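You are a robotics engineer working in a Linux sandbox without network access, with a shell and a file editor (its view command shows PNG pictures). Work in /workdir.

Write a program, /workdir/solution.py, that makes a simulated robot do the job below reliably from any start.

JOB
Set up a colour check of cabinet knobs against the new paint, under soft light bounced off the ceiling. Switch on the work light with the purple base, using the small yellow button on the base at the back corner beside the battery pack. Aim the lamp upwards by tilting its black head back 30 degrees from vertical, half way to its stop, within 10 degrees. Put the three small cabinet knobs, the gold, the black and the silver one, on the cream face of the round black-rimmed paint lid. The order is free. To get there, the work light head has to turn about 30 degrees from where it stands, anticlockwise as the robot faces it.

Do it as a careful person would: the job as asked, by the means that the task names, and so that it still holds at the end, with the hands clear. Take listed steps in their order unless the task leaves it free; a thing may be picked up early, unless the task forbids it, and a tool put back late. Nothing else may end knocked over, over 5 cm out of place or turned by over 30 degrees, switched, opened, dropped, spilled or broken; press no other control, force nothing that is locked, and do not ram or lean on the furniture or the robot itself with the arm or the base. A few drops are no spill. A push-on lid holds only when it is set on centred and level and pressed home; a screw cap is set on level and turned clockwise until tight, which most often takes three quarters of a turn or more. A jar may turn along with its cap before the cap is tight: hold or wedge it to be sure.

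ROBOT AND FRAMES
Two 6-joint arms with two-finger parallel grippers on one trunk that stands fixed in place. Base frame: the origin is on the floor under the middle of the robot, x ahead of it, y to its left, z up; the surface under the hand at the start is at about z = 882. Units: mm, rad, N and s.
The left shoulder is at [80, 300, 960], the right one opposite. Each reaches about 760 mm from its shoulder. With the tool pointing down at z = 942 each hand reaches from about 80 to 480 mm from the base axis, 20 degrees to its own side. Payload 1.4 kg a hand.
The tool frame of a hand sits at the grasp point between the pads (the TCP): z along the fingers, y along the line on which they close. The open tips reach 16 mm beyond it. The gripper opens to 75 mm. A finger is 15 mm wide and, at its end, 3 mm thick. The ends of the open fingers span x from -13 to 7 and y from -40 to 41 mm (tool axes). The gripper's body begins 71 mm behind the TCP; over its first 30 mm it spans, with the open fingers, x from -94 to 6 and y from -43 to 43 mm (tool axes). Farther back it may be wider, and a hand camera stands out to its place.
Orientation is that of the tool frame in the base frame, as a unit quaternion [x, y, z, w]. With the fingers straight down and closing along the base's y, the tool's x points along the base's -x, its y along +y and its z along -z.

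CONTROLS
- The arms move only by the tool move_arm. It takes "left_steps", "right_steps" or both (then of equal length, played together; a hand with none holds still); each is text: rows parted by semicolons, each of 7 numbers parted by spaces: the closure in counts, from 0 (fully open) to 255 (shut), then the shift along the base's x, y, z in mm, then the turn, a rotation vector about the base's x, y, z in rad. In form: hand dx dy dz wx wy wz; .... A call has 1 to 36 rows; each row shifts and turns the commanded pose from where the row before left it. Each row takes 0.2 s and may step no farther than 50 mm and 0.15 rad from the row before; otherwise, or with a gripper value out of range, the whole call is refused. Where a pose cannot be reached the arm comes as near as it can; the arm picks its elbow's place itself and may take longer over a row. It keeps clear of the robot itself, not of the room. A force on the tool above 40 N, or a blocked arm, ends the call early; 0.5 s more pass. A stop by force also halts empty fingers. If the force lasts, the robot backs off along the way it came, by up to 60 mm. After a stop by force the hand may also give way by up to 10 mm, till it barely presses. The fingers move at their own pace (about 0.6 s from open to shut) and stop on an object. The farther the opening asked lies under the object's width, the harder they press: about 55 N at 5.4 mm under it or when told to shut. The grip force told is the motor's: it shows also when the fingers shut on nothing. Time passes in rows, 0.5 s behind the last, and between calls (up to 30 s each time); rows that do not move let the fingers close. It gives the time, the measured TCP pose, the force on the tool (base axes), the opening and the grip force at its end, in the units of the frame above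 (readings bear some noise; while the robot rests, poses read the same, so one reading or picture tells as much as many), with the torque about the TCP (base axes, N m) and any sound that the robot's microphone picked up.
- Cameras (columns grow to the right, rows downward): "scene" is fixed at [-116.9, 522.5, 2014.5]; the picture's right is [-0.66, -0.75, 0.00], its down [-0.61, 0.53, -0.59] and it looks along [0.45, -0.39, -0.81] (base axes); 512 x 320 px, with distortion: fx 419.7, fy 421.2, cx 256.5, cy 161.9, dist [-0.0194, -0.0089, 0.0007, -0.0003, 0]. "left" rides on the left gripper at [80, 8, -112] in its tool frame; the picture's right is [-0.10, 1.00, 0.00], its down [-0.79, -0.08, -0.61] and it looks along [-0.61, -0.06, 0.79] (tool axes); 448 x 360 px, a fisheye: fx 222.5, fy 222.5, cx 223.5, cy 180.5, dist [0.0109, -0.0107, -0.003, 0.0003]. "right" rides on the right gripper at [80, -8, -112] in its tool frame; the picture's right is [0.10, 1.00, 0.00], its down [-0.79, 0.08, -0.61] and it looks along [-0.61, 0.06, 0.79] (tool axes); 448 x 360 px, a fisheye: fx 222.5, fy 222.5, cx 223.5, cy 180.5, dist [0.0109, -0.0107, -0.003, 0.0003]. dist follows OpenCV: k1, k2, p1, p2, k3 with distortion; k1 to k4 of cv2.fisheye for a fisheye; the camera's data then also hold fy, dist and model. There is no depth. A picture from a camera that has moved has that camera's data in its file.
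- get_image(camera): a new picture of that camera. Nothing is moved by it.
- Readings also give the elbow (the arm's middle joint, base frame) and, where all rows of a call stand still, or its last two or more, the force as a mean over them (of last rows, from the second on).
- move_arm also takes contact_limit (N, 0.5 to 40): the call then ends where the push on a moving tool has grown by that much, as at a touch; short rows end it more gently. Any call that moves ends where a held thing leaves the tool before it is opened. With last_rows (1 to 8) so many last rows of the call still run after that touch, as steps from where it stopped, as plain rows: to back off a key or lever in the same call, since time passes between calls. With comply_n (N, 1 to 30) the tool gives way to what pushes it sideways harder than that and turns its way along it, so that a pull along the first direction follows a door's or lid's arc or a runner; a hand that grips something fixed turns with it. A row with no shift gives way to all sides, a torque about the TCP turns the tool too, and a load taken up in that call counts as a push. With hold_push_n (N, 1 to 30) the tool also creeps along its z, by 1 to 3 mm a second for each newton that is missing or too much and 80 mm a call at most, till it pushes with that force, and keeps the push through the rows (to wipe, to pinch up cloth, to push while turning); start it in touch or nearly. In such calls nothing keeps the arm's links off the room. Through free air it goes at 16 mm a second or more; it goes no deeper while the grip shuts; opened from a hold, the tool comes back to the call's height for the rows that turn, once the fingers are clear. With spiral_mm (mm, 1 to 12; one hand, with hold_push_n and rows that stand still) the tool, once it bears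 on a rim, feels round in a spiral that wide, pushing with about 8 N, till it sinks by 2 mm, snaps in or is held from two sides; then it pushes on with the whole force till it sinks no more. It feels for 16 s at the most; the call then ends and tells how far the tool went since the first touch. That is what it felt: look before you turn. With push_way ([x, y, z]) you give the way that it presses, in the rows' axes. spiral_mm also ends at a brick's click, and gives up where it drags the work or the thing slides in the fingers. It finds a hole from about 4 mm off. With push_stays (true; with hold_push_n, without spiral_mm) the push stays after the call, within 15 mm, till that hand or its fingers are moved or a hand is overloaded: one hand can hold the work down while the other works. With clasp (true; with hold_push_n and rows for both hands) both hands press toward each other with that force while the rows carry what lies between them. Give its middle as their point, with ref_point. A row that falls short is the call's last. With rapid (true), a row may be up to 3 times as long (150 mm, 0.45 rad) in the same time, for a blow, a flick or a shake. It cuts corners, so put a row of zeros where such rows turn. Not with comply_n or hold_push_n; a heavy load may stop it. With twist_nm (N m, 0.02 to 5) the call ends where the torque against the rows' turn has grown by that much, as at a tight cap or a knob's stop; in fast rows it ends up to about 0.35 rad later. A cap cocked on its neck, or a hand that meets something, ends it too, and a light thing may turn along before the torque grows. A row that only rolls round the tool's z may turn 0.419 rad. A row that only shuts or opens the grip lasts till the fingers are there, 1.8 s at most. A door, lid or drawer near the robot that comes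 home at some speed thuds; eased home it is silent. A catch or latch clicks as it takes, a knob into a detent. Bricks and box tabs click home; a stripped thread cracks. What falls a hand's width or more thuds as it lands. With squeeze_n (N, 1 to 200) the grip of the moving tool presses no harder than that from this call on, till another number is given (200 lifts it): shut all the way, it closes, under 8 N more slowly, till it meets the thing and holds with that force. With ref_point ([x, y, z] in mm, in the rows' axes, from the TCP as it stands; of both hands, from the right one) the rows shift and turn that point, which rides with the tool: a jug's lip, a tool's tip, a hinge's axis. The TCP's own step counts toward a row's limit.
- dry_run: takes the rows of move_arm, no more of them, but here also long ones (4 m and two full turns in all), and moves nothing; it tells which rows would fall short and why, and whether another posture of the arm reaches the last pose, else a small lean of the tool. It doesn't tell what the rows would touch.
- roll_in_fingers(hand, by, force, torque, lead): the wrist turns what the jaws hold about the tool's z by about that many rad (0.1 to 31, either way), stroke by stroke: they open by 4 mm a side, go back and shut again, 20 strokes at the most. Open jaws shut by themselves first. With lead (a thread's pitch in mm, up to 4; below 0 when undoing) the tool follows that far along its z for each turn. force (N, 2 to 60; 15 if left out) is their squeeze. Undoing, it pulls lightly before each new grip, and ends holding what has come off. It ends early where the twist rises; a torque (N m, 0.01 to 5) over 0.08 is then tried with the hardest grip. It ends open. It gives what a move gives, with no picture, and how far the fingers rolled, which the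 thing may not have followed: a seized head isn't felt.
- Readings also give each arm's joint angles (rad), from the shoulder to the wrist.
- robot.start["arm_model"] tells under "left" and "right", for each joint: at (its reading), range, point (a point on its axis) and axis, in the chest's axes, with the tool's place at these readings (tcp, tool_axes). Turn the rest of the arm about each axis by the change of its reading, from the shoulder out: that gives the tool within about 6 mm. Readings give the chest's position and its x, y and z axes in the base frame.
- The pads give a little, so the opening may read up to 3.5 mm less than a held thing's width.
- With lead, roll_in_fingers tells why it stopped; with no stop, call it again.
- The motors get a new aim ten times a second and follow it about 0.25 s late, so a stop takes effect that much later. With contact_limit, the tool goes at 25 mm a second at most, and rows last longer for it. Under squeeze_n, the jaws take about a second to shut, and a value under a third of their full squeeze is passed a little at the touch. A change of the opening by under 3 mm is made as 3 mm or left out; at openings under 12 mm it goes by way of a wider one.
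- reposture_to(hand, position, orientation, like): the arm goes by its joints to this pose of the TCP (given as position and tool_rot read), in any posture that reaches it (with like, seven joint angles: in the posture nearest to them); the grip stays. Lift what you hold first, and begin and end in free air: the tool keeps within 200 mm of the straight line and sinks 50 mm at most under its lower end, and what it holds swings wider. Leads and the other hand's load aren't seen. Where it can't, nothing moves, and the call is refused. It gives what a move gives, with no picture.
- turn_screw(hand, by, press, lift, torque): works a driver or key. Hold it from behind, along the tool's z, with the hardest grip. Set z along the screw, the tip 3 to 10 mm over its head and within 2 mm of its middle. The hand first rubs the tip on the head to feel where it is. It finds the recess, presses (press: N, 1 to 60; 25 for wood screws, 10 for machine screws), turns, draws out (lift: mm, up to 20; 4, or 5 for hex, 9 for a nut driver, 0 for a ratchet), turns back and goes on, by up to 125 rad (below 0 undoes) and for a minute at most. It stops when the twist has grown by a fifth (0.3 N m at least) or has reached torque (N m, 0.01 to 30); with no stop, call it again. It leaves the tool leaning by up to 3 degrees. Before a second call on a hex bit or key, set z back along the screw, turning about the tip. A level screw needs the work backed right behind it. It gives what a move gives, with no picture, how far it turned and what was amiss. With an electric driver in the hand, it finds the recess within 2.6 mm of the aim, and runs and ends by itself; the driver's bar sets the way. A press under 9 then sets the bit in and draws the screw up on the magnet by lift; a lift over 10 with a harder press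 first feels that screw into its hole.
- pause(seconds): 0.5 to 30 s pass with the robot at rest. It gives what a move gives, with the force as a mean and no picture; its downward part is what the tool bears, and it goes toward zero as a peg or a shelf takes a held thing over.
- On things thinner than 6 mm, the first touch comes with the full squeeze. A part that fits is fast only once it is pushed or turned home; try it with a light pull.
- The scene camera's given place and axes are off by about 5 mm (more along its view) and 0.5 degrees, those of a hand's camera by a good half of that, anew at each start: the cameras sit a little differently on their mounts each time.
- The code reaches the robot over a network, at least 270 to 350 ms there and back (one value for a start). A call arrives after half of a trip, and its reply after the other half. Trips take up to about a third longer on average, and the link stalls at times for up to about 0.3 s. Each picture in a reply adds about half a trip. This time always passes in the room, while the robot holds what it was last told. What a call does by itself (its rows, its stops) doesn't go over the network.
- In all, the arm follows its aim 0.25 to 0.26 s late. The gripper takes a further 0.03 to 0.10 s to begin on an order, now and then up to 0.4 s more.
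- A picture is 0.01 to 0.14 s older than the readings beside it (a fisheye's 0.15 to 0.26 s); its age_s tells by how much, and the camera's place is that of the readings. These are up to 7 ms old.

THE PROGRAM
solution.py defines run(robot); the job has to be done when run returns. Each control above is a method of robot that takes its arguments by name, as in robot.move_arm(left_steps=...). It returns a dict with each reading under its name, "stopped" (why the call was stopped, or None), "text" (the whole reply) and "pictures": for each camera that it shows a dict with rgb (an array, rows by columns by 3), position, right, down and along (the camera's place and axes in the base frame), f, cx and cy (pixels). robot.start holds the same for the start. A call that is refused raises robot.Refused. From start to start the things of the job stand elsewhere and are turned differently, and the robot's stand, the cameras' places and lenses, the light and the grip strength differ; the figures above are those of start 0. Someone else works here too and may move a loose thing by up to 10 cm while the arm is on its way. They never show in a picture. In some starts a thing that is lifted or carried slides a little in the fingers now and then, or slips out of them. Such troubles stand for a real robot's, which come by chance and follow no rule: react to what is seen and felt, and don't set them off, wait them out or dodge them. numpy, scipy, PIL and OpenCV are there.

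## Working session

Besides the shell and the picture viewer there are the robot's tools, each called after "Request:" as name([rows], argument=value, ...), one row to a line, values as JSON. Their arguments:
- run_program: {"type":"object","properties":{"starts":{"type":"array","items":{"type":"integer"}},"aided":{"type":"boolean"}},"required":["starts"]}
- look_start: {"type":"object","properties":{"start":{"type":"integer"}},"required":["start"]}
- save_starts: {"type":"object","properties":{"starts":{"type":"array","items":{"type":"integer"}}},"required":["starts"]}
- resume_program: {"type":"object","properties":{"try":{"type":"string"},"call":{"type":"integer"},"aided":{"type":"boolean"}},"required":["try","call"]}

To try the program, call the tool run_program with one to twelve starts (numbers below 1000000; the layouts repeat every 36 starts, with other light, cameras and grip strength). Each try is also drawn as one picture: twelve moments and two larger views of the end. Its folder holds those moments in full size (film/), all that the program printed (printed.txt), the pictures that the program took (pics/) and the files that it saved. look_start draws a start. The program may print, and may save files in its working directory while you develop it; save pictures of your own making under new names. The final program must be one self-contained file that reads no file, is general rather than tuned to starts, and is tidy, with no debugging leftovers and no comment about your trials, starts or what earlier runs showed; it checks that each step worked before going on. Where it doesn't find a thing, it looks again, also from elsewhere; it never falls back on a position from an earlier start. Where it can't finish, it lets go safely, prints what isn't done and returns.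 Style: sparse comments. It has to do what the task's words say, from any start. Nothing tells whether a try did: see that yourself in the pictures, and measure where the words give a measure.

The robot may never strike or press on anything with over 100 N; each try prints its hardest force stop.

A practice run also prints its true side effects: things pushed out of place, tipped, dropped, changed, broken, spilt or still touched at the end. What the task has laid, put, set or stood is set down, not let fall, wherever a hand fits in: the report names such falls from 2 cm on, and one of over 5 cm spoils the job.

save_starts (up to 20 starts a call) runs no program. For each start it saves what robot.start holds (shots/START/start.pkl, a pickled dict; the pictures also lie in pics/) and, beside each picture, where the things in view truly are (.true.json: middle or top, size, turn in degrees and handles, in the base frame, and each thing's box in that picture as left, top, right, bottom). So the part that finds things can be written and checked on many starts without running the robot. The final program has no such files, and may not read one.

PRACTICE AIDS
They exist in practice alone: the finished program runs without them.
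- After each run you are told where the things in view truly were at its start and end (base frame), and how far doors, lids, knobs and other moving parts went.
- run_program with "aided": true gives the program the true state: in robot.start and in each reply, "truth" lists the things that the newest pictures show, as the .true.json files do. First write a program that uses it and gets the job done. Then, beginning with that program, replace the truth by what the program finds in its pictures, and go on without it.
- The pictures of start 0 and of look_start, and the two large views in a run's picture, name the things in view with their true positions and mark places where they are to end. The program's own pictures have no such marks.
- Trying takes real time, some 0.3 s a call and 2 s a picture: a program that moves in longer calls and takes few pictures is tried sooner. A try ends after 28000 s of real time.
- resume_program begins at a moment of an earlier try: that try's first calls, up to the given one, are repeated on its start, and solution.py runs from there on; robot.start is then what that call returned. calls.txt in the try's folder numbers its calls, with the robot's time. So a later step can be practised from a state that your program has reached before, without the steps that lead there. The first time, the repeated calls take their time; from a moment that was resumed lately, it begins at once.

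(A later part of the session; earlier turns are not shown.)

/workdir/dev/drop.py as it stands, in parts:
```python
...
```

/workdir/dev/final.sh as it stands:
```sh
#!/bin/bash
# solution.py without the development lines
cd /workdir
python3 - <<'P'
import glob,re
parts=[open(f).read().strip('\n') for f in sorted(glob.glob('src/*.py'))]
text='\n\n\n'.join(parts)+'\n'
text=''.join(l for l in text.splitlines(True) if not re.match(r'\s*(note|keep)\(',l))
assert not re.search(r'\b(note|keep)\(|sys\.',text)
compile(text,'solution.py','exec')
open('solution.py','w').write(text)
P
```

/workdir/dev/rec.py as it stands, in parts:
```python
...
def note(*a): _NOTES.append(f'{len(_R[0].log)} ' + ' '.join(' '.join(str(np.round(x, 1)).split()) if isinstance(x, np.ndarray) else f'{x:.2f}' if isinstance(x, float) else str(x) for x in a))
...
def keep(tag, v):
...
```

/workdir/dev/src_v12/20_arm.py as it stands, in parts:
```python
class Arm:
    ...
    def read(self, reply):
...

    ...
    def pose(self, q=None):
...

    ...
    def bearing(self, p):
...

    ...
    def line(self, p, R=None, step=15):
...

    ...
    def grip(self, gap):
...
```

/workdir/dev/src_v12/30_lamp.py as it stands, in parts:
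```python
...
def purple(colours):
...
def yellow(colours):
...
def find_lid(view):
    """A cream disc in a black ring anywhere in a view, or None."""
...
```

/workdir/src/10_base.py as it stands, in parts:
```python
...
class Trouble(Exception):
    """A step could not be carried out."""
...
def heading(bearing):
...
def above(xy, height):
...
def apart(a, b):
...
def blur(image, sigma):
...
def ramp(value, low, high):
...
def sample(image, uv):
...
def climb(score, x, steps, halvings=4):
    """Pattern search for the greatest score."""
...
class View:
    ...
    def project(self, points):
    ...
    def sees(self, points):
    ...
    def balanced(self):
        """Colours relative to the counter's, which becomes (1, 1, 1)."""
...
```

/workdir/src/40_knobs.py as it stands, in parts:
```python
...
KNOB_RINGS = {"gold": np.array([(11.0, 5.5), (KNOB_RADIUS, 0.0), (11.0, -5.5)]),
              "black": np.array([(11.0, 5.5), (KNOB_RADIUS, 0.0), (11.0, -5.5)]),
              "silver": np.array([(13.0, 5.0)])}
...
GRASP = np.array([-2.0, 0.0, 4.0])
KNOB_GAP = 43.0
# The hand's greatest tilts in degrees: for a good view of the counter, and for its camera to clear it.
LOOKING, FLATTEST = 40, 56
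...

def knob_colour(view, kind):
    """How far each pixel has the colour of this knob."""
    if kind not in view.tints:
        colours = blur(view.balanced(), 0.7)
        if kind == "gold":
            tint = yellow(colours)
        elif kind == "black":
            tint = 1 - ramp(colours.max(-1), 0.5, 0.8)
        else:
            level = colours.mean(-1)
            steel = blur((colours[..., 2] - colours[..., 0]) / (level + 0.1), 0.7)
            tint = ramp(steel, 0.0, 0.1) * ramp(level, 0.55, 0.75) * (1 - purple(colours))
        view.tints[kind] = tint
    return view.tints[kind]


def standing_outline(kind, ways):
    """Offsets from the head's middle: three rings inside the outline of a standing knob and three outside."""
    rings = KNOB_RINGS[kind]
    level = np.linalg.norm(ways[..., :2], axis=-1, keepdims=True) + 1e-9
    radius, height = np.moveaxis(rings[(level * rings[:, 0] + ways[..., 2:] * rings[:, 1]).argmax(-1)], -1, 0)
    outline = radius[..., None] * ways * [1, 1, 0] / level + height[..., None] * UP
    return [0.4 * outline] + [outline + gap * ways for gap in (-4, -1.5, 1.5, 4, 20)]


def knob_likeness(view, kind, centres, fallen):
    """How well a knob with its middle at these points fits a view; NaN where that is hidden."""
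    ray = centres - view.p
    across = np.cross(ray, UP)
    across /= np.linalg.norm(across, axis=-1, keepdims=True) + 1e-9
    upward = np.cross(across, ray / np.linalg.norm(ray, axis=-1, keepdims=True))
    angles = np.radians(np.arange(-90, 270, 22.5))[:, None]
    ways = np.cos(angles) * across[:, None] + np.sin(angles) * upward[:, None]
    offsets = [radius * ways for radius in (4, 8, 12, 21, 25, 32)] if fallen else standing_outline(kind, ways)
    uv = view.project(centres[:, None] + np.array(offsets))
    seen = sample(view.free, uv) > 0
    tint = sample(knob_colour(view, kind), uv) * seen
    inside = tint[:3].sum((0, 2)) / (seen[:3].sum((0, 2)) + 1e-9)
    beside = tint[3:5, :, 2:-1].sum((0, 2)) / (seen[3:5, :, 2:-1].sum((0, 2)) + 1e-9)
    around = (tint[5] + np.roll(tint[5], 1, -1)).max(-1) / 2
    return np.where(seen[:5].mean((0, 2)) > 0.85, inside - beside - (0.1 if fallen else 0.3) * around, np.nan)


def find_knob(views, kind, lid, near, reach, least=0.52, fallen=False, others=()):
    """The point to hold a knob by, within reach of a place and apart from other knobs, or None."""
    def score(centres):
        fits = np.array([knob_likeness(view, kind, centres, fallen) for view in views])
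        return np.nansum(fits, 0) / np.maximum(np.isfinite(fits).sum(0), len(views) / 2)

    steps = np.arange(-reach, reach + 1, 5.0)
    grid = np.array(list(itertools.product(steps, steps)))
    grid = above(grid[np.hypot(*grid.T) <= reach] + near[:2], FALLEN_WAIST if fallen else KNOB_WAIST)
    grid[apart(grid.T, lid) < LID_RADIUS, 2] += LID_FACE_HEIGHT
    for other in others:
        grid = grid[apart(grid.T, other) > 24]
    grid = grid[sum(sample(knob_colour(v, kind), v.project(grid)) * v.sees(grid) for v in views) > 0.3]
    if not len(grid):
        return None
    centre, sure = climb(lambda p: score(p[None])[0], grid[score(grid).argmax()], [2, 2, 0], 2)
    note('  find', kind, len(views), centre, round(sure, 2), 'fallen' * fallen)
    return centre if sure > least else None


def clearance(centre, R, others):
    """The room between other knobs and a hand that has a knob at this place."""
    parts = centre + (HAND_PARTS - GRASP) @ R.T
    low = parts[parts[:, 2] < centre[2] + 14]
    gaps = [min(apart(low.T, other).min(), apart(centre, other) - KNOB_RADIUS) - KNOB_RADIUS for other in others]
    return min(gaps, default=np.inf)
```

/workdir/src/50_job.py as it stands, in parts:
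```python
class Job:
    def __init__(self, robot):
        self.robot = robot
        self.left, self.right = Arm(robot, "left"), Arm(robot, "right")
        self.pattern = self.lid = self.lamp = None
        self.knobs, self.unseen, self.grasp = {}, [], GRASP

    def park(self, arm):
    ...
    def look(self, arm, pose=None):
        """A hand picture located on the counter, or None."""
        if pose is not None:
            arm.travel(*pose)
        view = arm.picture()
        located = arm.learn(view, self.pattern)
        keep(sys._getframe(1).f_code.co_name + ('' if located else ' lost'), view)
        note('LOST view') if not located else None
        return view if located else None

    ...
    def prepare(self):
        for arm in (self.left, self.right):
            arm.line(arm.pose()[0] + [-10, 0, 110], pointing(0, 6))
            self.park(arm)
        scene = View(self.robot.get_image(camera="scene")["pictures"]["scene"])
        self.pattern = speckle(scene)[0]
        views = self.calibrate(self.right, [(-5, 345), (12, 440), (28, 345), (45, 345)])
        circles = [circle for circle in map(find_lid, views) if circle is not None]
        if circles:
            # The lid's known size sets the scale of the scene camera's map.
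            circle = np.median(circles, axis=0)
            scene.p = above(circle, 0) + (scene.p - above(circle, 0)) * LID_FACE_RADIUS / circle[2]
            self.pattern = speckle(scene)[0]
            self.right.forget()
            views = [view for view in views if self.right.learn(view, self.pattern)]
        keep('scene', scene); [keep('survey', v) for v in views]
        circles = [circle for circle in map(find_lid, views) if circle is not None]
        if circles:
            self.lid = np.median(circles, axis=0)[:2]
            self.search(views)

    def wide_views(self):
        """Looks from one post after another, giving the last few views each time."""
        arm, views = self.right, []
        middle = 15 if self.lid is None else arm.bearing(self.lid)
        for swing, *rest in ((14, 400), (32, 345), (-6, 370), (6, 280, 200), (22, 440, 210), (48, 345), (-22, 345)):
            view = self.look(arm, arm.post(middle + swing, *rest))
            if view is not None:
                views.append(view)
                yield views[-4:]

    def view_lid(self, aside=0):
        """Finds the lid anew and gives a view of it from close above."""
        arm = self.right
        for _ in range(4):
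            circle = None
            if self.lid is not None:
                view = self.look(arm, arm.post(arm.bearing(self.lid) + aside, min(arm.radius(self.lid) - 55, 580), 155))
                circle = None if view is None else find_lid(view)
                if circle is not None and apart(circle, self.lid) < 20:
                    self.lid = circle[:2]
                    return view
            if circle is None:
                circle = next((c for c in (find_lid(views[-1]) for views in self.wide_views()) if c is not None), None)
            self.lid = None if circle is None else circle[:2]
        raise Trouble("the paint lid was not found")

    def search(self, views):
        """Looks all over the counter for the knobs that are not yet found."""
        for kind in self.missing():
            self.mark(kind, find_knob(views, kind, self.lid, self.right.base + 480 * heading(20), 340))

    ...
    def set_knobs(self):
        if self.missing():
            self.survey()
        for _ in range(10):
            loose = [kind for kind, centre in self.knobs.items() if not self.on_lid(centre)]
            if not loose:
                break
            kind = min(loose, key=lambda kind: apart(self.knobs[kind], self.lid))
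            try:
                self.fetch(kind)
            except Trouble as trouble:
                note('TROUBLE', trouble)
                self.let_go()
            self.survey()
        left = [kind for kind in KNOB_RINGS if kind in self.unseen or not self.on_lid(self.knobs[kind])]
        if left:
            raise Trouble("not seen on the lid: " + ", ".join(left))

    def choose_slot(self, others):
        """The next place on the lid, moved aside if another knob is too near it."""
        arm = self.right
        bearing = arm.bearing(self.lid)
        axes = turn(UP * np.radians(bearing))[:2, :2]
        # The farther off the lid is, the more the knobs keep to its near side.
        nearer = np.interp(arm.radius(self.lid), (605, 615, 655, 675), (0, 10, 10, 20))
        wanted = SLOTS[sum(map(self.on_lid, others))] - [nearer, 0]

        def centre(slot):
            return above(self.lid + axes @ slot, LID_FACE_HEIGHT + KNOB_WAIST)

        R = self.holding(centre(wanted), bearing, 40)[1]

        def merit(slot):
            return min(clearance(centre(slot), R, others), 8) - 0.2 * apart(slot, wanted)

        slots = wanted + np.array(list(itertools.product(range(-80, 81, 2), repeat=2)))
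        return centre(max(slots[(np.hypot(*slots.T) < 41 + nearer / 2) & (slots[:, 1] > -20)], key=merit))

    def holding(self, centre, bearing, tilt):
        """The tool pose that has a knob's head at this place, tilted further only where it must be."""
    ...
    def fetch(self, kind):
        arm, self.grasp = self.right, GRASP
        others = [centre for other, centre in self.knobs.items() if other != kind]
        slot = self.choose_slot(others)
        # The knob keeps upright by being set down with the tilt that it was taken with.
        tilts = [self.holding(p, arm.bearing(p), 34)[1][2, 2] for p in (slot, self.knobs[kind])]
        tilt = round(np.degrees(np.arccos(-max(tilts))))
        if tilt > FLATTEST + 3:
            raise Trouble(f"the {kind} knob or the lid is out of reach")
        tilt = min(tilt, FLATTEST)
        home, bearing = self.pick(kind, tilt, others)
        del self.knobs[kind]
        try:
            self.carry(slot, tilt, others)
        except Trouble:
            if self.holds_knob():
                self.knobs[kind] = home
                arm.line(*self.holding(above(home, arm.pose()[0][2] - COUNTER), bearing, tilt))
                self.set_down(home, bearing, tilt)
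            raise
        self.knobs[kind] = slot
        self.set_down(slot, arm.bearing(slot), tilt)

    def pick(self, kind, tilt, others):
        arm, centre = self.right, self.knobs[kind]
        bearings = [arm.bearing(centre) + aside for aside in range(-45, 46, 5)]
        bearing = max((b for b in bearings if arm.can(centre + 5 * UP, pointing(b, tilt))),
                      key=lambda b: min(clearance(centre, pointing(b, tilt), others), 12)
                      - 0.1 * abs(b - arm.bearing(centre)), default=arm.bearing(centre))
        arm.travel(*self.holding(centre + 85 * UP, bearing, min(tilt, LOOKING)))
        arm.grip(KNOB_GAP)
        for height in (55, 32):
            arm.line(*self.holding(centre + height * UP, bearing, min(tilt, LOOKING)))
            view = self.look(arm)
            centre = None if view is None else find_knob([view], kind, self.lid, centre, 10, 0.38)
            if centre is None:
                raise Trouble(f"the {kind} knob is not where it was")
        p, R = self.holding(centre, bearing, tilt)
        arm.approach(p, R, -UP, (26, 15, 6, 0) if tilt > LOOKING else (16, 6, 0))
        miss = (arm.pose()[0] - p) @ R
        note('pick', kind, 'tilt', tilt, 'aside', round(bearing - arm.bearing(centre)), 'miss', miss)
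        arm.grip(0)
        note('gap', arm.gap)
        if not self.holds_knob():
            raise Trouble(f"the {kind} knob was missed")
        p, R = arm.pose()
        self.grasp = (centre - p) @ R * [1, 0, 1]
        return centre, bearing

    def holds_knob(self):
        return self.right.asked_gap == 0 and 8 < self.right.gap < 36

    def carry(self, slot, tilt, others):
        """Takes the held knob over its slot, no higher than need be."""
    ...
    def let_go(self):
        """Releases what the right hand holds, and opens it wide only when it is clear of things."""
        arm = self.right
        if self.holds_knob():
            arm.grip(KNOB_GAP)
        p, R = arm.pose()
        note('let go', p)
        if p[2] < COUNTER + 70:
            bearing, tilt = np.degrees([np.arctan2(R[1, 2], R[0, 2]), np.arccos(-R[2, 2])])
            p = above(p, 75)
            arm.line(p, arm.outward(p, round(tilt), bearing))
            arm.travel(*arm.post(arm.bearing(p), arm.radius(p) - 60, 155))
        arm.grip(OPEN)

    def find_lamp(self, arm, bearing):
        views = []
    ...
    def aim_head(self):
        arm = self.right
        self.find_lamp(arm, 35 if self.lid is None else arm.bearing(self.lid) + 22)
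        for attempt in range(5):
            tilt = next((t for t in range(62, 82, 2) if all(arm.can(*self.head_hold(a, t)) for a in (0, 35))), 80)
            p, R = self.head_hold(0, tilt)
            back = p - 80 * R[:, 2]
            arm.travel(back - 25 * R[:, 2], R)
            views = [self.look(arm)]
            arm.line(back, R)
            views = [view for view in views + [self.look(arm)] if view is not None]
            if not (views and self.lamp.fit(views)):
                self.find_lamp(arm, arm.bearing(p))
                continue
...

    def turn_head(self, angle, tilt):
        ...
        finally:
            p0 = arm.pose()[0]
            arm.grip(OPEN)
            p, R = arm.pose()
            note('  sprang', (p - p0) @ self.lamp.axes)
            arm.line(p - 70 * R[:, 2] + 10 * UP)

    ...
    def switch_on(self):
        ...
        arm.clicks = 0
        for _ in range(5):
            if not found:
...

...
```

Request:
resume_program(try="019_start9", call=72, aided=true)

```text
start 9: the program ran to its end; ended at 163 s after 7 calls; force stops 1, the hardest at 40 N; side effects: knob is still touched; picture: runs/020_start9/film.png
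truly, at the start (base frame, mm): work light button middle [553.0, 212.0, 948.0], slid to -0.0 (shut 0.0, open 3.0); work light head middle [609.0, 91.0, 1030.0], turned to 0.0 degrees (shut 0.0, open 60.0); cabinet knob middle [445.0, -89.0, 929.0], turned 48.0 degrees; paint can lid middle [635.0, -122.0, 918.0], turned -90.0 degrees; cabinet knob middle [415.0, 24.0, 929.0], turned -88.0 degrees; cabinet knob middle [398.0, -190.0, 929.0], turned -87.0 degrees; dishwasher rinse button middle [388.0, -325.0, 755.0], slid to -0.0 (shut 0.0, open 3.0); dishwasher start button middle [388.0, -385.0, 755.0], slid to -0.0 (shut 0.0, open 3.0); flat screwdriver middle [529.0, -222.0, 929.0], turned 18.0 degrees; dishwasher cancel button middle [388.0, -445.0, 755.0], slid to -0.0 (shut 0.0, open 3.0); paint brush middle [498.0, -505.0, 959.0], turned -170.0 degrees; battery pack middle [545.0, 155.0, 968.0], turned 45.0 degrees; work light middle [570.0, 130.0, 980.0], turned 45.0 degrees; peninsula top drawer middle [605.0, 376.0, 774.0], slid to 0.0 (shut 0.0, open 400.0); terry rag middle [540.0, 564.0, 927.0], its own corners [[456.0, 601.0, 922.0], [426.0, 558.0, 925.0], [596.0, 560.0, 933.0], [644.0, 613.0, 919.0]], 35% lying open; painting set box middle [555.0, -550.0, 949.0], turned -169.0 degrees
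truly, at the end (base frame, mm): work light button middle [553.0, 212.0, 948.0], slid to -0.0 (shut 0.0, open 3.0); work light head middle [609.0, 91.0, 1030.0], turned to 0.0 degrees (shut 0.0, open 60.0); cabinet knob middle [623.0, -98.0, 936.0], turned 141.0 degrees; paint can lid middle [635.0, -122.0, 918.0], turned -90.0 degrees; cabinet knob middle [415.0, 24.0, 929.0], turned -88.0 degrees; cabinet knob middle [398.0, -190.0, 929.0], turned -87.0 degrees; touch-up pot middle [771.0, -19.0, 944.0], turned -50.0 degrees; touch-up pot middle [771.0, -18.0, 964.0], turned -9.0 degrees; touch-up pot middle [771.0, -18.0, 925.0], turned -90.0 degrees; touch-up pot middle [771.0, -19.0, 983.0], turned 30.0 degrees; touch-up pot middle [770.0, -19.0, 1002.0], turned 70.0 degrees; touch-up pot middle [771.0, -19.0, 1022.0], turned 110.0 degrees; paint pail middle [695.0, -275.0, 998.0], turned -90.0 degrees; flat screwdriver middle [529.0, -222.0, 929.0], turned 18.0 degrees; door stop box middle [838.0, -18.0, 974.0], turned -162.0 degrees; work light middle [570.0, 130.0, 980.0], turned 45.0 degrees
truly, parts that move: work light button slides from 0 (shut) to 3 (open) mm: -0 at the start, -0 to -0 on the way, -0 at the end; work light head turns from 0 (shut) to 60 (open) degrees: 0 at the start, 0 to 0 on the way, 0 at the end; dishwasher rinse button slides from 0 (shut) to 3 (open) mm: -0 at the start, -0 to -0 on the way, -0 at the end; dishwasher start button slides from 0 (shut) to 3 (open) mm: -0 at the start, -0 to -0 on the way, -0 at the end; dishwasher cancel button slides from 0 (shut) to 3 (open) mm: -0 at the start, -0 to -0 on the way, -0 at the end; peninsula top drawer slides from 0 (shut) to 400 (open) mm: 0 at the start, 0 to 0 on the way, 0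 at the end
153.6 [632.4, -85.5, 981.7] [-8.1, -3.4, -1.3] 14.0 [0.937, 0.599] 0.836 None [[625.0, -97.0, 950.0]]
155.7 [643.2, -81.3, 1007.6] [-21.7, -7.6, -2.9] 14.0 [0.993, 0.421] 0.89 None [[618.0, -100.0, 935.0]]
156.6 [638.8, -82.6, 972.9] [9.7, 4.5, 0.9] 14.0 [1.03, 0.454] 0.901 stopped (right hand): the force on the tool passed its limit at 40 N (the readings are from after the stop); the commanded pose is now the measured one [[624.0, -98.0, 938.0]]
157.9 [637.6, -82.9, 971.7] [12.2, 4.9, 1.3] 14.0 [1.031, 0.45] 0.908 None [[623.0, -98.0, 935.0]]
159.2 [637.5, -83.0, 971.7] [11.7, 3.9, 1.6] 14.0 [1.03, 0.452] 0.908 None [[623.0, -98.0, 935.0]]
160.5 [637.5, -83.0, 971.8] [11.8, 5.1, 0.7] 14.0 [1.03, 0.452] 0.908 None [[623.0, -98.0, 936.0]]
161.8 [637.5, -83.0, 971.8] [10.1, 4.3, 2.0] 14.0 [1.03, 0.452] 0.908 None [[623.0, -98.0, 936.0]]
163.1 [637.4, -83.0, 971.9] [11.0, 5.3, 1.4] 14.0 [1.03, 0.452] 0.908 None [[623.0, -98.0, 936.0]]
```

```bash
cd /workdir; cp -r src dev/src_v13; python3 - <<'P'
import re
p='src/40_knobs.py'; s=open(p).read()
a=s.index('def knob_colour'); b=s.index('def standing_outline')
s=s[:a]+'''def knob_colour(view, kind, fallen=False):
    """How far each pixel has the colour of this knob."""
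    if (kind, fallen) not in view.tints:
        colours = blur(view.balanced(), 0.7)
        level = colours.mean(-1)
        steel = blur((colours[..., 2] - colours[..., 0]) / (level + 0.1), 0.7)
        if kind == "gold":
            tint = yellow(colours)
        elif kind == "black":
            tint = 1 - ramp(colours.max(-1), 0.5, 0.8)
        elif fallen:
            # Its flanks mirror the room: bluer or browner than what lies around it.
            steel = steel - (cv2.medianBlur(np.uint8(np.clip(steel * 400 + 128, 0, 255)), 71) - 127.5) / 400
            sheen = ramp(steel, 0.01, 0.08) + ramp(-steel, 0.04, 0.14) * (1 - yellow(colours))
            tint = sheen * ramp(level, 0.4, 0.6) * (1 - purple(colours))
        else:
            tint = ramp(steel, 0.0, 0.1) * ramp(level, 0.55, 0.75) * (1 - purple(colours))
        view.tints[kind, fallen] = tint
    return view.tints[kind, fallen]


'''+s[b:]
s=s.replace("tint = sample(knob_colour(view, kind), uv) * seen","tint = sample(knob_colour(view, kind, fallen), uv) * seen")
a=s.index('def find_knob'); b=s.index('def clearance')
s=s[:a]+'''def knob_fit(views, kind, centres, fallen=False):
    fits = np.array([knob_likeness(view, kind, centres, fallen) for view in views])
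    return np.nansum(fits, 0) / np.maximum(np.isfinite(fits).sum(0), len(views) / 2)


def places(near, reach, height, lid):
    """A grid of points within reach of a place, at a height over the counter or the lid."""
    steps = np.arange(-reach, reach + 1, 5.0)
    grid = np.array(list(itertools.product(steps, steps)))
    grid = above(grid[np.hypot(*grid.T) <= reach] + near[:2], height)
    grid[apart(grid.T, lid) < LID_RADIUS, 2] += LID_FACE_HEIGHT
    return grid


def find_knob(views, kind, lid, near, reach, least=0.52):
    """The middle of a standing knob's head within reach of a place, or None."""
    grid = places(near, reach, KNOB_WAIST, lid)
    grid = grid[sum(sample(knob_colour(v, kind), v.project(grid)) * v.sees(grid) for v in views) > 0.3]
    if not len(grid):
        return None
    best = grid[knob_fit(views, kind, grid).argmax()]
    centre, sure = climb(lambda p: knob_fit(views, kind, p[None])[0], best, [2, 2, 0], 2)
    note('  find', kind, len(views), centre, round(sure, 2))
    return centre if sure > least else None


'''+s[b:]
s=s.replace("KNOB_GAP = 43.0\n","KNOB_GAP, FALLEN_GAP = 43.0, 56.0\n")
open(p,'w').write(s)

p='src/50_job.py'; s=open(p).read()
s=s.replace('''        self.knobs, self.unseen, self.grasp = {}, [], GRASP
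''','''        # Where each knob was last and first; those not seen in the last survey; those that may have tipped.
        self.knobs, self.homes, self.unseen, self.fallen = {}, {}, list(KNOB_RINGS), set()
        self.first_views, self.grasp = [], GRASP
''')
s=s.replace('''        keep('scene', scene); [keep('survey', v) for v in views]
''','''        keep('scene', scene); [keep('survey', v) for v in views]
        self.first_views = views
''')
s=s.replace('''        """Looks from one post after another, giving the last few views each time."""
        arm, views = self.right, []
''','''        """Looks from one post after another."""
        arm = self.right
''')
s=s.replace('''                views.append(view)
                yield views[-4:]
''','''                yield view
''')
s=s.replace('''next((c for c in (find_lid(views[-1]) for views in self.wide_views()) if c is not None), None)''','''next((c for c in map(find_lid, self.wide_views()) if c is not None), None)''')
a=s.index('    def search(self, views)'); b=s.index('    def choose_slot')
s=s[:a]+'''    def sought(self):
        """The unseen knobs that should still stand upright."""
        return [kind for kind in self.unseen if kind not in self.fallen]

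    def mark(self, kind, centre):
        if centre is not None:
            self.knobs[kind] = centre
            self.homes.setdefault(kind, centre)
            self.unseen.remove(kind)

    def search(self, views):
        """Looks all over the counter for standing knobs."""
        for kind in self.sought():
            self.mark(kind, find_knob(views, kind, self.lid, self.right.base + 480 * heading(20), 340))

    def find_fallen(self, views, kind, reach):
        """A knob in any pose near its last place: a spot of its colour that was not there at first; or None."""
        grid = places(self.knobs[kind], reach, FALLEN_WAIST - 2, self.lid)
        score = knob_fit(views, kind, grid, True)
        score -= np.clip(knob_fit(self.first_views, kind, grid, True), 0, 1) * (apart(grid.T, self.homes[kind]) > 35)
        for other in set(self.knobs) - set(self.unseen):
            score[apart(grid.T, self.knobs[other]) < 24] = 0
        best = grid[score.argmax()]
        note('  fallen', kind, len(views), best, round(score.max(), 2))
        if score.max() < (0.27 if kind == "silver" else 0.45):
            return None
        centre, _ = climb(lambda p: knob_fit(views, kind, p[None], True)[0], best, [2, 2, 2 * (len(views) > 1)], 2)
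        return np.r_[centre[:2], best[2] + 2]

    def survey(self):
        """Finds the lid and the knobs anew: first where they should be, then anywhere."""
        placed = {kind: centre - [*self.lid, 0] for kind, centre in self.knobs.items() if self.on_lid(centre)}
        self.unseen = list(KNOB_RINGS)
        for aside in (0, 7):
            views = [self.view_lid(aside)]
            for kind in [kind for kind in placed if kind in self.unseen]:
                self.knobs[kind] = placed[kind] + [*self.lid, 0]
                if kind in self.sought():
                    self.mark(kind, find_knob(views, kind, self.lid, self.knobs[kind], 15, 0.4))
                if kind in self.unseen:
                    self.mark(kind, self.find_fallen(views, kind, 15))
            if not set(placed) & set(self.unseen):
                break
        posts = self.wide_views()
        while self.unseen and (view := next(posts, None)):
            views.append(view)
            latest = views[1:][-4:]
            for kind in self.sought():
                if kind in self.knobs:
                    self.mark(kind, find_knob(latest, kind, self.lid, self.knobs[kind], 10))
            if len(latest) >= 3:
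                self.search(latest)
        for kind in [kind for kind in self.unseen if kind in self.knobs]:
            self.mark(kind, self.find_fallen(views, kind, 150))
            if kind not in self.unseen:
                self.fallen.add(kind)
        note('stock', self.lid, *[f'{k} {np.round(p[:2] - self.lid)}' for k, p in self.knobs.items()], self.unseen)

    def on_lid(self, centre):
        return apart(centre, self.lid) < LID_FACE_RADIUS - KNOB_FOOT

    def set_knobs(self):
        if self.unseen:
            self.survey()
        for _ in range(10):
            loose = [kind for kind in self.knobs if kind not in self.unseen and not self.on_lid(self.knobs[kind])]
            if not loose:
                break
            kind = min(loose, key=lambda kind: apart(self.knobs[kind], self.lid))
            try:
                self.fetch(kind)
            except Trouble as trouble:
                print(f"Looking again: {trouble}")
                note('TROUBLE', trouble)
                if self.right.asked_gap == 0:
                    self.fallen.add(kind)
                    self.knobs[kind] = self.right.pose()[0]
                self.let_go()
            self.survey()
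        left = [kind for kind in KNOB_RINGS if kind in self.unseen or not self.on_lid(self.knobs[kind])]
        if left:
            raise Trouble("not seen on the lid: " + ", ".join(left))

'''+s[b:]
s=s.replace('''        slot = self.choose_slot(others)
''','''        slot = self.choose_slot(others) + (kind in self.fallen) * (FALLEN_WAIST - KNOB_WAIST) * UP
''')
s=s.replace('''        del self.knobs[kind]
        try:
            self.carry(slot, tilt, others)
        except Trouble:
            if self.holds_knob():
                self.knobs[kind] = home
''','''        try:
            self.carry(slot, tilt, others)
        except Trouble:
            arm.grip(0)
            if self.holds_knob():
''')
s=s.replace('''        arm.grip(KNOB_GAP)
        for height in (55, 32):
            arm.line(*self.holding(centre + height * UP, bearing, min(tilt, LOOKING)))
            view = self.look(arm)
            centre = None if view is None else find_knob([view], kind, self.lid, centre, 10, 0.38)
            if centre is None:
                raise Trouble(f"the {kind} knob is not where it was")
''','''        arm.grip(FALLEN_GAP if kind in self.fallen else KNOB_GAP)
        for height in (55, 32):
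            arm.line(*self.holding(centre + height * UP, bearing, min(tilt, LOOKING)))
            view = self.look(arm)
            if view is not None and kind not in self.fallen:
                centre = find_knob([view], kind, self.lid, centre, 10, 0.38)
            if view is None or centre is None:
                raise Trouble(f"the {kind} knob is not where it was")
''')
s=s.replace('''        miss = (arm.pose()[0] - p) @ R
        note('pick', kind, 'tilt', tilt, 'aside', round(bearing - arm.bearing(centre)), 'miss', miss)
''','''        note('pick', kind, 'tilt', tilt, 'aside', round(bearing - arm.bearing(centre)), 'miss', (arm.pose()[0] - p) @ R)
''')
s=s.replace("8 < self.right.gap < 36","8 < self.right.gap < 40")
s=s.replace('''        note('LOST view') if not located else None
''','''        note('LOST view') if not located else None
''')
s=s.replace("for attempt in range(5):","for _ in range(5):")
s=s.replace('''            p0 = arm.pose()[0]
            arm.grip(OPEN)
            p, R = arm.pose()
            note('  sprang', (p - p0) @ self.lamp.axes)
''','''            arm.grip(OPEN)
            p, R = arm.pose()
''')
s=s.replace('''            except Trouble as trouble:
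                note('TROUBLE', trouble)
            self.park(arm)''','''            except Trouble as trouble:
                print(f"Looking again: {trouble}")
                note('TROUBLE', trouble)
            self.park(arm)''')
open(p,'w').write(s)
P
grep -n "missing" src/*.py; dev/final.sh && python3 -m pyflakes solution.py; awk 'length>120' solution.py | head; dev/build.sh dev/drop.py dev/rec.py
```

```text
python3.13: No module named pyflakes
```

Request:
run_program(starts=[9,13,20,35,2,27], aided=true)

```text
start 9: the program ran to its end; ended at 678 s after 329 calls; force stops 0; side effects: none; picture: runs/021_start9/film.png
truly, at the start (base frame, mm): work light button middle [553.0, 212.0, 948.0], slid to -0.0 (shut 0.0, open 3.0); work light head middle [609.0, 91.0, 1030.0], turned to 0.0 degrees (shut 0.0, open 60.0); cabinet knob middle [445.0, -89.0, 929.0], turned 48.0 degrees; paint can lid middle [635.0, -122.0, 918.0], turned -90.0 degrees; cabinet knob middle [415.0, 24.0, 929.0], turned -88.0 degrees; cabinet knob middle [398.0, -190.0, 929.0], turned -87.0 degrees; dishwasher rinse button middle [388.0, -325.0, 755.0], slid to -0.0 (shut 0.0, open 3.0); dishwasher start button middle [388.0, -385.0, 755.0], slid to -0.0 (shut 0.0, open 3.0); flat screwdriver middle [529.0, -222.0, 929.0], turned 18.0 degrees; dishwasher cancel button middle [388.0, -445.0, 755.0], slid to -0.0 (shut 0.0, open 3.0); paint brush middle [498.0, -505.0, 959.0], turned -170.0 degrees; battery pack middle [545.0, 155.0, 968.0], turned 45.0 degrees; work light middle [570.0, 130.0, 980.0], turned 45.0 degrees; peninsula top drawer middle [605.0, 376.0, 774.0], slid to 0.0 (shut 0.0, open 400.0); terry rag middle [540.0, 564.0, 927.0],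 its own corners [[456.0, 601.0, 922.0], [426.0, 558.0, 925.0], [596.0, 560.0, 933.0], [644.0, 613.0, 919.0]], 35% lying open; painting set box middle [555.0, -550.0, 949.0], turned -169.0 degrees
truly, at the end (base frame, mm): work light button middle [553.0, 212.0, 948.0], slid to -0.0 (shut 0.0, open 3.0); work light head middle [609.0, 91.0, 1030.0], turned to 0.0 degrees (shut 0.0, open 60.0); cabinet knob middle [633.0, -85.0, 936.0], turned 96.0 degrees; paint can lid middle [641.0, -122.0, 918.0], turned -91.0 degrees; cabinet knob middle [606.0, -126.0, 935.0], turned -111.0 degrees; cabinet knob middle [642.0, -138.0, 936.0], turned 14.0 degrees; paint brush middle [498.0, -505.0, 959.0], turned -170.0 degrees; roller cover middle [502.0, -591.0, 982.0], turned -162.0 degrees; flat screwdriver middle [529.0, -222.0, 929.0], turned 18.0 degrees; cardboard insert middle [555.0, -550.0, 935.0], turned -169.0 degrees; painting set box middle [555.0, -550.0, 949.0], turned -169.0 degrees; dishwasher start button middle [388.0, -385.0, 755.0], slid to -0.0 (shut 0.0, open 3.0); dishwasher rinse button middle [388.0, -325.0, 755.0], slid to -0.0 (shut 0.0, open 3.0); terry rag middle [540.0, 564.0, 927.0], its own corners [[456.0, 601.0, 922.0], [426.0, 558.0, 925.0], [596.0, 560.0, 933.0], [644.0, 613.0, 919.0]], 35% lying open; plaster flake middle [287.0, -752.0, 916.0], turned -40.0 degrees; crumpled shrink wrap middle [410.0, -766.0, 929.0], its own corners [[324.0, -705.0, 921.0], [352.0, -840.0, 923.0], [479.0, -819.0, 917.0], [462.0, -701.0, 915.0]], 47% lying open
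truly, parts that move: work light button slides from 0 (shut) to 3 (open) mm: -0 at the start, -0 to -0 on the way, -0 at the end; work light head turns from 0 (shut) to 60 (open) degrees: 0 at the start, 0 to 0 on the way, 0 at the end; dishwasher rinse button slides from 0 (shut) to 3 (open) mm: -0 at the start, -0 to -0 on the way, -0 at the end; dishwasher start button slides from 0 (shut) to 3 (open) mm: -0 at the start, -0 to -0 on the way, -0 at the end; dishwasher cancel button slides from 0 (shut) to 3 (open) mm: -0 at the start, -0 to -0 on the way, -0 at the end; peninsula top drawer slides from 0 (shut) to 400 (open) mm: 0 at the start, 0 to 0 on the way, 0 at the end
Looking again: the knob slipped
Looking again: the knob slipped
Looking again: the knob slipped
Looking again: the lid is not where it was

start 13: the program ran to its end; ended at 494 s after 236 calls; force stops 0; side effects: cabinet knob was let fall 3 cm into its place; picture: runs/021_start13/film.png
truly, at the start (base frame, mm): work light button middle [553.0, 262.0, 948.0], slid to -0.0 (shut 0.0, open 3.0); work light head middle [609.0, 141.0, 1030.0], turned to 0.0 degrees (shut 0.0, open 60.0); cabinet knob middle [517.0, -15.0, 929.0], turned -97.0 degrees; paint can lid middle [635.0, -72.0, 918.0], turned -90.0 degrees; cabinet knob middle [411.0, 146.0, 929.0], turned -46.0 degrees; cabinet knob middle [406.0, -69.0, 929.0], turned 65.0 degrees; dishwasher rinse button middle [388.0, -275.0, 755.0], slid to -0.0 (shut 0.0, open 3.0); dishwasher start button middle [388.0, -335.0, 755.0], slid to -0.0 (shut 0.0, open 3.0); dishwasher cancel button middle [388.0, -395.0, 755.0], slid to -0.0 (shut 0.0, open 3.0); flat screwdriver middle [529.0, -172.0, 929.0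], turned 18.0 degrees; paint brush middle [498.0, -455.0, 959.0], turned -170.0 degrees; battery pack middle [545.0, 205.0, 968.0], turned 45.0 degrees; work light middle [570.0, 180.0, 980.0], turned 45.0 degrees; painting set box middle [555.0, -500.0, 949.0], turned -169.0 degrees; cardboard insert middle [555.0, -500.0, 935.0], turned -169.0 degrees; roller cover middle [502.0, -541.0, 982.0], turned -162.0 degrees
truly, at the end (base frame, mm): work light button middle [553.0, 262.0, 948.0], slid to -0.0 (shut 0.0, open 3.0); work light head middle [609.0, 141.0, 1030.0], turned to 0.0 degrees (shut 0.0, open 60.0); cabinet knob middle [625.0, -41.0, 936.0], turned 14.0 degrees; paint can lid middle [635.0, -72.0, 918.0], turned -90.0 degrees; cabinet knob middle [419.0, -3.0, 929.0], turned -99.0 degrees; cabinet knob middle [639.0, -89.0, 936.0], turned -174.0 degrees; paint brush middle [498.0, -455.0, 959.0], turned -170.0 degrees; roller cover middle [502.0, -541.0, 982.0], turned -162.0 degrees; plaster flake middle [287.0, -702.0, 916.0], turned -40.0 degrees; cardboard insert middle [555.0, -500.0, 935.0], turned -169.0 degrees; painting set box middle [555.0, -500.0, 949.0], turned -169.0 degrees; dishwasher cancel button middle [388.0, -395.0, 755.0], slid to -0.0 (shut 0.0, open 3.0); crumpled shrink wrap middle [410.0, -716.0, 929.0], its own corners [[324.0, -655.0, 921.0], [352.0, -790.0, 923.0], [479.0, -769.0, 917.0], [462.0, -651.0, 915.0]], 47% lying open; flat screwdriver middle [529.0, -172.0, 929.0], turned 18.0 degrees; dishwasher start button middle [388.0, -335.0, 755.0], slid to -0.0 (shut 0.0, open 3.0); dishwasher rinse button middle [388.0, -275.0, 755.0], slid to -0.0 (shut 0.0, open 3.0)
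truly, parts that move: work light button slides from 0 (shut) to 3 (open) mm: -0 at the start, -0 to -0 on the way, -0 at the end; work light head turns from 0 (shut) to 60 (open) degrees: 0 at the start, 0 to 0 on the way, 0 at the end; dishwasher rinse button slides from 0 (shut) to 3 (open) mm: -0 at the start, -0 to -0 on the way, -0 at the end; dishwasher start button slides from 0 (shut) to 3 (open) mm: -0 at the start, -0 to -0 on the way, -0 at the end; dishwasher cancel button slides from 0 (shut) to 3 (open) mm: -0 at the start, -0 to -0 on the way, -0 at the end; peninsula top drawer slides from 0 (shut) to 400 (open) mm: 0 at the start, 0 to 0 on the way, 0 at the end
Looking again: the knob slipped
Looking again: the knob slipped
Looking again: the knob slipped
Not done, knobs onto the lid: not seen on the lid: black

start 20: the program ran to its end; ended at 577 s after 268 calls; force stops 0; side effects: none; picture: runs/021_start20/film.png
truly, at the start (base frame, mm): work light button middle [553.0, 112.0, 948.0], slid to -0.0 (shut 0.0, open 3.0); work light head middle [609.0, -9.0, 1030.0], turned to 0.0 degrees (shut 0.0, open 60.0); cabinet knob middle [497.0, -114.0, 929.0], turned -178.0 degrees; paint can lid middle [635.0, -222.0, 918.0], turned -90.0 degrees; cabinet knob middle [399.0, -70.0, 929.0], turned -176.0 degrees; cabinet knob middle [444.0, -219.0, 929.0], turned -42.0 degrees; flat screwdriver middle [529.0, -322.0, 929.0], turned 18.0 degrees; dishwasher rinse button middle [388.0, -425.0, 755.0], slid to -0.0 (shut 0.0, open 3.0); dishwasher start button middle [388.0, -485.0, 755.0], slid to -0.0 (shut 0.0, open 3.0); terry rag middle [540.0, 464.0, 927.0], its own corners [[456.0, 501.0, 922.0], [426.0, 458.0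, 925.0], [596.0, 460.0, 933.0], [644.0, 513.0, 919.0]], 35% lying open; dishwasher cancel button middle [388.0, -545.0, 755.0], slid to -0.0 (shut 0.0, open 3.0); peninsula top drawer middle [605.0, 276.0, 774.0], slid to 0.0 (shut 0.0, open 400.0); battery pack middle [545.0, 55.0, 968.0], turned 45.0 degrees; paint brush middle [498.0, -605.0, 959.0], turned -170.0 degrees; work light middle [570.0, 30.0, 980.0], turned 45.0 degrees; small terry rag middle [690.0, 401.0, 929.0], its own corners [[719.0, 498.0, 921.0], [686.0, 490.0, 933.0], [666.0, 315.0, 925.0], [719.0, 301.0, 918.0]], 33% lying open
truly, at the end (base frame, mm): work light button middle [553.0, 112.0, 948.0], slid to -0.0 (shut 0.0, open 3.0); work light head middle [609.0, -9.0, 1030.0], turned to 0.0 degrees (shut 0.0, open 60.0); cabinet knob middle [635.0, -191.0, 936.0], turned 167.0 degrees; paint can lid middle [635.0, -222.0, 918.0], turned -90.0 degrees; cabinet knob middle [600.0, -220.0, 936.0], turned 143.0 degrees; cabinet knob middle [639.0, -236.0, 936.0], turned -40.0 degrees; flat screwdriver middle [529.0, -322.0, 929.0], turned 18.0 degrees; paint brush middle [498.0, -605.0, 959.0], turned -170.0 degrees; dishwasher rinse button middle [388.0, -425.0, 755.0], slid to -0.0 (shut 0.0, open 3.0); dishwasher start button middle [388.0, -485.0, 755.0], slid to -0.0 (shut 0.0, open 3.0); roller cover middle [502.0, -691.0, 982.0], turned -162.0 degrees; terry rag middle [540.0, 464.0, 927.0], its own corners [[456.0, 501.0, 922.0], [426.0, 458.0, 925.0], [596.0, 460.0, 933.0], [644.0, 513.0, 919.0]], 35% lying open; cardboard insert middle [555.0, -650.0, 935.0], turned -169.0 degrees; painting set box middle [555.0, -650.0, 949.0], turned -169.0 degrees; paint pail middle [695.0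, -375.0, 998.0], turned -90.0 degrees
truly, parts that move: work light button slides from 0 (shut) to 3 (open) mm: -0 at the start, -0 to -0 on the way, -0 at the end; work light head turns from 0 (shut) to 60 (open) degrees: 0 at the start, 0 to 0 on the way, 0 at the end; dishwasher rinse button slides from 0 (shut) to 3 (open) mm: -0 at the start, -0 to -0 on the way, -0 at the end; dishwasher start button slides from 0 (shut) to 3 (open) mm: -0 at the start, -0 to -0 on the way, -0 at the end; dishwasher cancel button slides from 0 (shut) to 3 (open) mm: -0 at the start, -0 to -0 on the way, -0 at the end; peninsula top drawer slides from 0 (shut) to 400 (open) mm: 0 at the start, 0 to 0 on the way, 0 at the end; dishwasher door turns from 0 (shut) to 88 (open) degrees: -0 at the start, -0 to -0 on the way, -0 at the end
Looking again: the knob slipped
Looking again: the knob slipped
Looking again: the knob slipped

start 35: the program ran to its end; ended at 586 s after 283 calls; force stops 0; side effects: none; picture: runs/021_start35/film.png
truly, at the start (base frame, mm): work light button middle [553.0, 162.0, 948.0], slid to -0.0 (shut 0.0, open 3.0); work light head middle [609.0, 41.0, 1030.0], turned to 0.0 degrees (shut 0.0, open 60.0); cabinet knob middle [478.0, -92.0, 929.0], turned 145.0 degrees; paint can lid middle [635.0, -172.0, 918.0], turned -90.0 degrees; cabinet knob middle [410.0, 36.0, 929.0], turned -149.0 degrees; cabinet knob middle [421.0, -149.0, 929.0], turned 96.0 degrees; flat screwdriver middle [529.0, -272.0, 929.0], turned 18.0 degrees; dishwasher start button middle [388.0, -435.0, 755.0], slid to -0.0 (shut 0.0, open 3.0); dishwasher cancel button middle [388.0, -495.0, 755.0], slid to -0.0 (shut 0.0, open 3.0);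 peninsula top drawer middle [605.0, 326.0, 774.0], slid to 0.0 (shut 0.0, open 400.0); battery pack middle [545.0, 105.0, 968.0], turned 45.0 degrees; terry rag middle [540.0, 514.0, 927.0], its own corners [[456.0, 551.0, 922.0], [426.0, 508.0, 925.0], [596.0, 510.0, 933.0], [644.0, 563.0, 919.0]], 35% lying open; paint brush middle [498.0, -555.0, 959.0], turned -170.0 degrees; work light middle [570.0, 80.0, 980.0], turned 45.0 degrees; painting set box middle [555.0, -600.0, 949.0], turned -169.0 degrees; cardboard insert middle [555.0, -600.0, 935.0], turned -169.0 degrees
truly, at the end (base frame, mm): work light button middle [553.0, 162.0, 948.0], slid to -0.0 (shut 0.0, open 3.0); work light head middle [609.0, 41.0, 1030.0], turned to 0.0 degrees (shut 0.0, open 60.0); cabinet knob middle [626.0, -132.0, 936.0], turned 88.0 degrees; paint can lid middle [636.0, -175.0, 918.0], turned -90.0 degrees; cabinet knob middle [445.0, -9.0, 929.0], turned -131.0 degrees; cabinet knob middle [638.0, -189.0, 936.0], turned 98.0 degrees; paint brush middle [498.0, -555.0, 959.0], turned -170.0 degrees; flat screwdriver middle [529.0, -272.0, 929.0], turned 18.0 degrees; roller cover middle [502.0, -641.0, 982.0], turned -162.0 degrees; dishwasher start button middle [388.0, -435.0, 755.0], slid to -0.0 (shut 0.0, open 3.0); dishwasher rinse button middle [388.0, -375.0, 755.0], slid to -0.0 (shut 0.0, open 3.0); cardboard insert middle [555.0, -600.0, 935.0], turned -169.0 degrees; painting set box middle [555.0, -600.0, 949.0], turned -169.0 degrees; terry rag middle [540.0, 514.0, 927.0], its own corners [[456.0, 551.0, 922.0], [426.0, 508.0, 925.0], [596.0, 510.0, 933.0], [644.0, 563.0, 919.0]], 35% lying open; plaster flake middle [287.0, -802.0, 916.0], turned -40.0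 degrees; paint pail middle [695.0, -325.0, 998.0], turned -90.0 degrees
truly, parts that move: work light button slides from 0 (shut) to 3 (open) mm: -0 at the start, -0 to -0 on the way, -0 at the end; work light head turns from 0 (shut) to 60 (open) degrees: 0 at the start, 0 to 0 on the way, 0 at the end; dishwasher start button slides from 0 (shut) to 3 (open) mm: -0 at the start, -0 to -0 on the way, -0 at the end; dishwasher cancel button slides from 0 (shut) to 3 (open) mm: -0 at the start, -0 to -0 on the way, -0 at the end; peninsula top drawer slides from 0 (shut) to 400 (open) mm: 0 at the start, 0 to 0 on the way, 0 at the end; dishwasher door turns from 0 (shut) to 88 (open) degrees: -0 at the start, -0 to -0 on the way, -0 at the end; dishwasher rinse button slides from 0 (shut) to 3 (open) mm: -0 at the start, -0 to -0 on the way, -0 at the end
Looking again: the knob slipped
Looking again: the right arm was stopped: stopped in row 1 (right hand): the held thing left the tool; the commanded pose is now the measured one
Looking again: the knob slipped
Looking again: the knob slipped
Not done, knobs onto the lid: not seen on the lid: black

start 2: the program ran to its end; ended at 762 s after 353 calls; force stops 0; side effects: driver yellow on the floor; knob on the floor; driver yellow was pushed out of place; knob was dropped, not set down; driver yellow was dropped, not set down; picture: runs/021_start2/film.png
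truly, at the start (base frame, mm): work light button middle [553.0, 212.0, 948.0], slid to -0.0 (shut 0.0, open 3.0); work light head middle [609.0, 91.0, 1030.0], turned to 0.0 degrees (shut 0.0, open 60.0); cabinet knob middle [477.0, -69.0, 929.0], turned -10.0 degrees; paint can lid middle [635.0, -122.0, 918.0], turned -90.0 degrees; cabinet knob middle [433.0, -16.0, 929.0], turned 76.0 degrees; cabinet knob middle [419.0, -132.0, 929.0], turned -97.0 degrees; dishwasher rinse button middle [388.0, -325.0, 755.0], slid to -0.0 (shut 0.0, open 3.0); dishwasher start button middle [388.0, -385.0, 755.0], slid to -0.0 (shut 0.0, open 3.0); flat screwdriver middle [529.0, -222.0, 929.0], turned 18.0 degrees; dishwasher cancel button middle [388.0, -445.0, 755.0], slid to -0.0 (shut 0.0, open 3.0); paint brush middle [498.0, -505.0, 959.0], turned -170.0 degrees; battery pack middle [545.0, 155.0, 968.0], turned 45.0 degrees; work light middle [570.0, 130.0, 980.0], turned 45.0 degrees; peninsula top drawer middle [605.0, 376.0, 774.0], slid to 0.0 (shut 0.0, open 400.0); terry rag middle [540.0, 564.0, 927.0], its own corners [[456.0, 601.0, 922.0], [426.0, 558.0, 925.0], [596.0, 560.0, 933.0], [644.0, 613.0, 919.0]], 35% lying open; painting set box middle [555.0, -550.0, 949.0], turned -169.0 degrees
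truly, at the end (base frame, mm): work light button middle [553.0, 212.0, 948.0], slid to -0.0 (shut 0.0, open 3.0); work light head middle [609.0, 91.0, 1030.0], turned to 0.0 degrees (shut 0.0, open 60.0); cabinet knob middle [630.0, -85.0, 936.0], turned -90.0 degrees; paint can lid middle [636.0, -117.0, 918.0], turned -89.0 degrees; cabinet knob middle [622.0, -144.0, 935.0], turned 93.0 degrees; cabinet knob middle [217.0, -326.0, 14.0], turned 68.0 degrees; paint brush middle [498.0, -505.0, 959.0], turned -170.0 degrees; roller cover middle [502.0, -591.0, 982.0], turned -162.0 degrees; cardboard insert middle [555.0, -550.0, 935.0], turned -169.0 degrees; painting set box middle [555.0, -550.0, 949.0], turned -169.0 degrees; dishwasher cancel button middle [388.0, -445.0, 755.0], slid to -0.0 (shut 0.0, open 3.0); dishwasher start button middle [388.0, -385.0, 755.0], slid to -0.0 (shut 0.0, open 3.0); plaster flake middle [287.0, -752.0, 916.0], turned -40.0 degrees; dishwasher rinse button middle [388.0, -325.0, 755.0], slid to -0.0 (shut 0.0, open 3.0); terry rag middle [540.0, 564.0, 927.0], its own corners [[456.0, 601.0, 922.0], [426.0, 558.0, 925.0], [596.0, 560.0, 933.0], [644.0, 613.0, 919.0]], 35% lying open; crumpled shrink wrap middle [410.0, -766.0, 929.0], its own corners [[324.0, -705.0, 921.0], [352.0, -840.0, 923.0], [479.0, -819.0, 917.0], [462.0, -701.0, 915.0]], 47% lying open
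truly, parts that move: work light button slides from 0 (shut) to 3 (open) mm: -0 at the start, -0 to -0 on the way, -0 at the end; work light head turns from 0 (shut) to 60 (open) degrees: 0 at the start, 0 to 0 on the way, 0 at the end; dishwasher rinse button slides from 0 (shut) to 3 (open) mm: -0 at the start, -0 to -0 on the way, -0 at the end; dishwasher start button slides from 0 (shut) to 3 (open) mm: -0 at the start, -0 to -0 on the way, -0 at the end; dishwasher cancel button slides from 0 (shut) to 3 (open) mm: -0 at the start, -0 to -0 on the way, -0 at the end; peninsula top drawer slides from 0 (shut) to 400 (open) mm: 0 at the start, 0 to 0 on the way, 0 at the end
Looking again: the knob slipped
Looking again: the knob slipped
Looking again: the knob slipped
Looking again: the silver knob was missed
Looking again: the silver knob was missed
Not done, knobs onto the lid: not seen on the lid: silver

start 27: the program ran to its end; ended at 505 s after 237 calls; force stops 0; side effects: knob on the floor; knob was dropped, not set down; picture: runs/021_start27/film.png
truly, at the start (base frame, mm): work light button middle [553.0, 112.0, 948.0], slid to -0.0 (shut 0.0, open 3.0); work light head middle [609.0, -9.0, 1030.0], turned to 0.0 degrees (shut 0.0, open 60.0); cabinet knob middle [526.0, -159.0, 929.0], turned -50.0 degrees; paint can lid middle [645.0, -179.0, 918.0], turned 179.0 degrees; cabinet knob middle [403.0, -95.0, 929.0], turned -169.0 degrees; cabinet knob middle [443.0, -190.0, 929.0], turned 50.0 degrees; flat screwdriver middle [529.0, -322.0, 929.0], turned 18.0 degrees; dishwasher rinse button middle [388.0, -425.0, 755.0], slid to -0.0 (shut 0.0, open 3.0); dishwasher start button middle [388.0, -485.0, 755.0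], slid to -0.0 (shut 0.0, open 3.0); terry rag middle [540.0, 464.0, 927.0], its own corners [[456.0, 501.0, 922.0], [426.0, 458.0, 925.0], [596.0, 460.0, 933.0], [644.0, 513.0, 919.0]], 35% lying open; dishwasher cancel button middle [388.0, -545.0, 755.0], slid to -0.0 (shut 0.0, open 3.0); peninsula top drawer middle [605.0, 276.0, 774.0], slid to 0.0 (shut 0.0, open 400.0); battery pack middle [545.0, 55.0, 968.0], turned 45.0 degrees; paint brush middle [498.0, -605.0, 959.0], turned -170.0 degrees; work light middle [570.0, 30.0, 980.0], turned 45.0 degrees; small terry rag middle [690.0, 401.0, 929.0], its own corners [[719.0, 498.0, 921.0], [686.0, 490.0, 933.0], [666.0, 315.0, 925.0], [719.0, 301.0, 918.0]], 33% lying open
truly, at the end (base frame, mm): work light button middle [553.0, 112.0, 948.0], slid to -0.0 (shut 0.0, open 3.0); work light head middle [609.0, -9.0, 1030.0], turned to 0.0 degrees (shut 0.0, open 60.0); cabinet knob middle [652.0, -146.0, 936.0], turned -81.0 degrees; paint can lid middle [645.0, -179.0, 918.0], turned 179.0 degrees; cabinet knob middle [180.0, -201.0, 14.0], turned -27.0 degrees; cabinet knob middle [656.0, -194.0, 936.0], turned 99.0 degrees; flat screwdriver middle [529.0, -322.0, 929.0], turned 18.0 degrees; paint brush middle [498.0, -605.0, 959.0], turned -170.0 degrees; dishwasher rinse button middle [388.0, -425.0, 755.0], slid to -0.0 (shut 0.0, open 3.0); roller cover middle [502.0, -691.0, 982.0], turned -162.0 degrees; terry rag middle [540.0, 464.0, 927.0], its own corners [[456.0, 501.0, 922.0], [426.0, 458.0, 925.0], [596.0, 460.0, 933.0], [644.0, 513.0, 919.0]], 35% lying open; cardboard insert middle [555.0, -650.0, 935.0], turned -169.0 degrees; painting set box middle [555.0, -650.0, 949.0], turned -169.0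 degrees; paint pail middle [695.0, -375.0, 998.0], turned -90.0 degrees
truly, parts that move: work light button slides from 0 (shut) to 3 (open) mm: -0 at the start, -0 to -0 on the way, -0 at the end; work light head turns from 0 (shut) to 60 (open) degrees: 0 at the start, 0 to 0 on the way, 0 at the end; dishwasher rinse button slides from 0 (shut) to 3 (open) mm: -0 at the start, -0 to -0 on the way, -0 at the end; dishwasher start button slides from 0 (shut) to 3 (open) mm: -0 at the start, -0 to -0 on the way, -0 at the end; dishwasher cancel button slides from 0 (shut) to 3 (open) mm: -0 at the start, -0 to -0 on the way, -0 at the end; peninsula top drawer slides from 0 (shut) to 400 (open) mm: 0 at the start, 0 to 0 on the way, 0 at the end; dishwasher door turns from 0 (shut) to 88 (open) degrees: -0 at the start, -0 to -0 on the way, -0 at the end
Looking again: the knob slipped
Looking again: the knob slipped
Looking again: the knob slipped
Not done, knobs onto the lid: not seen on the lid: black
```

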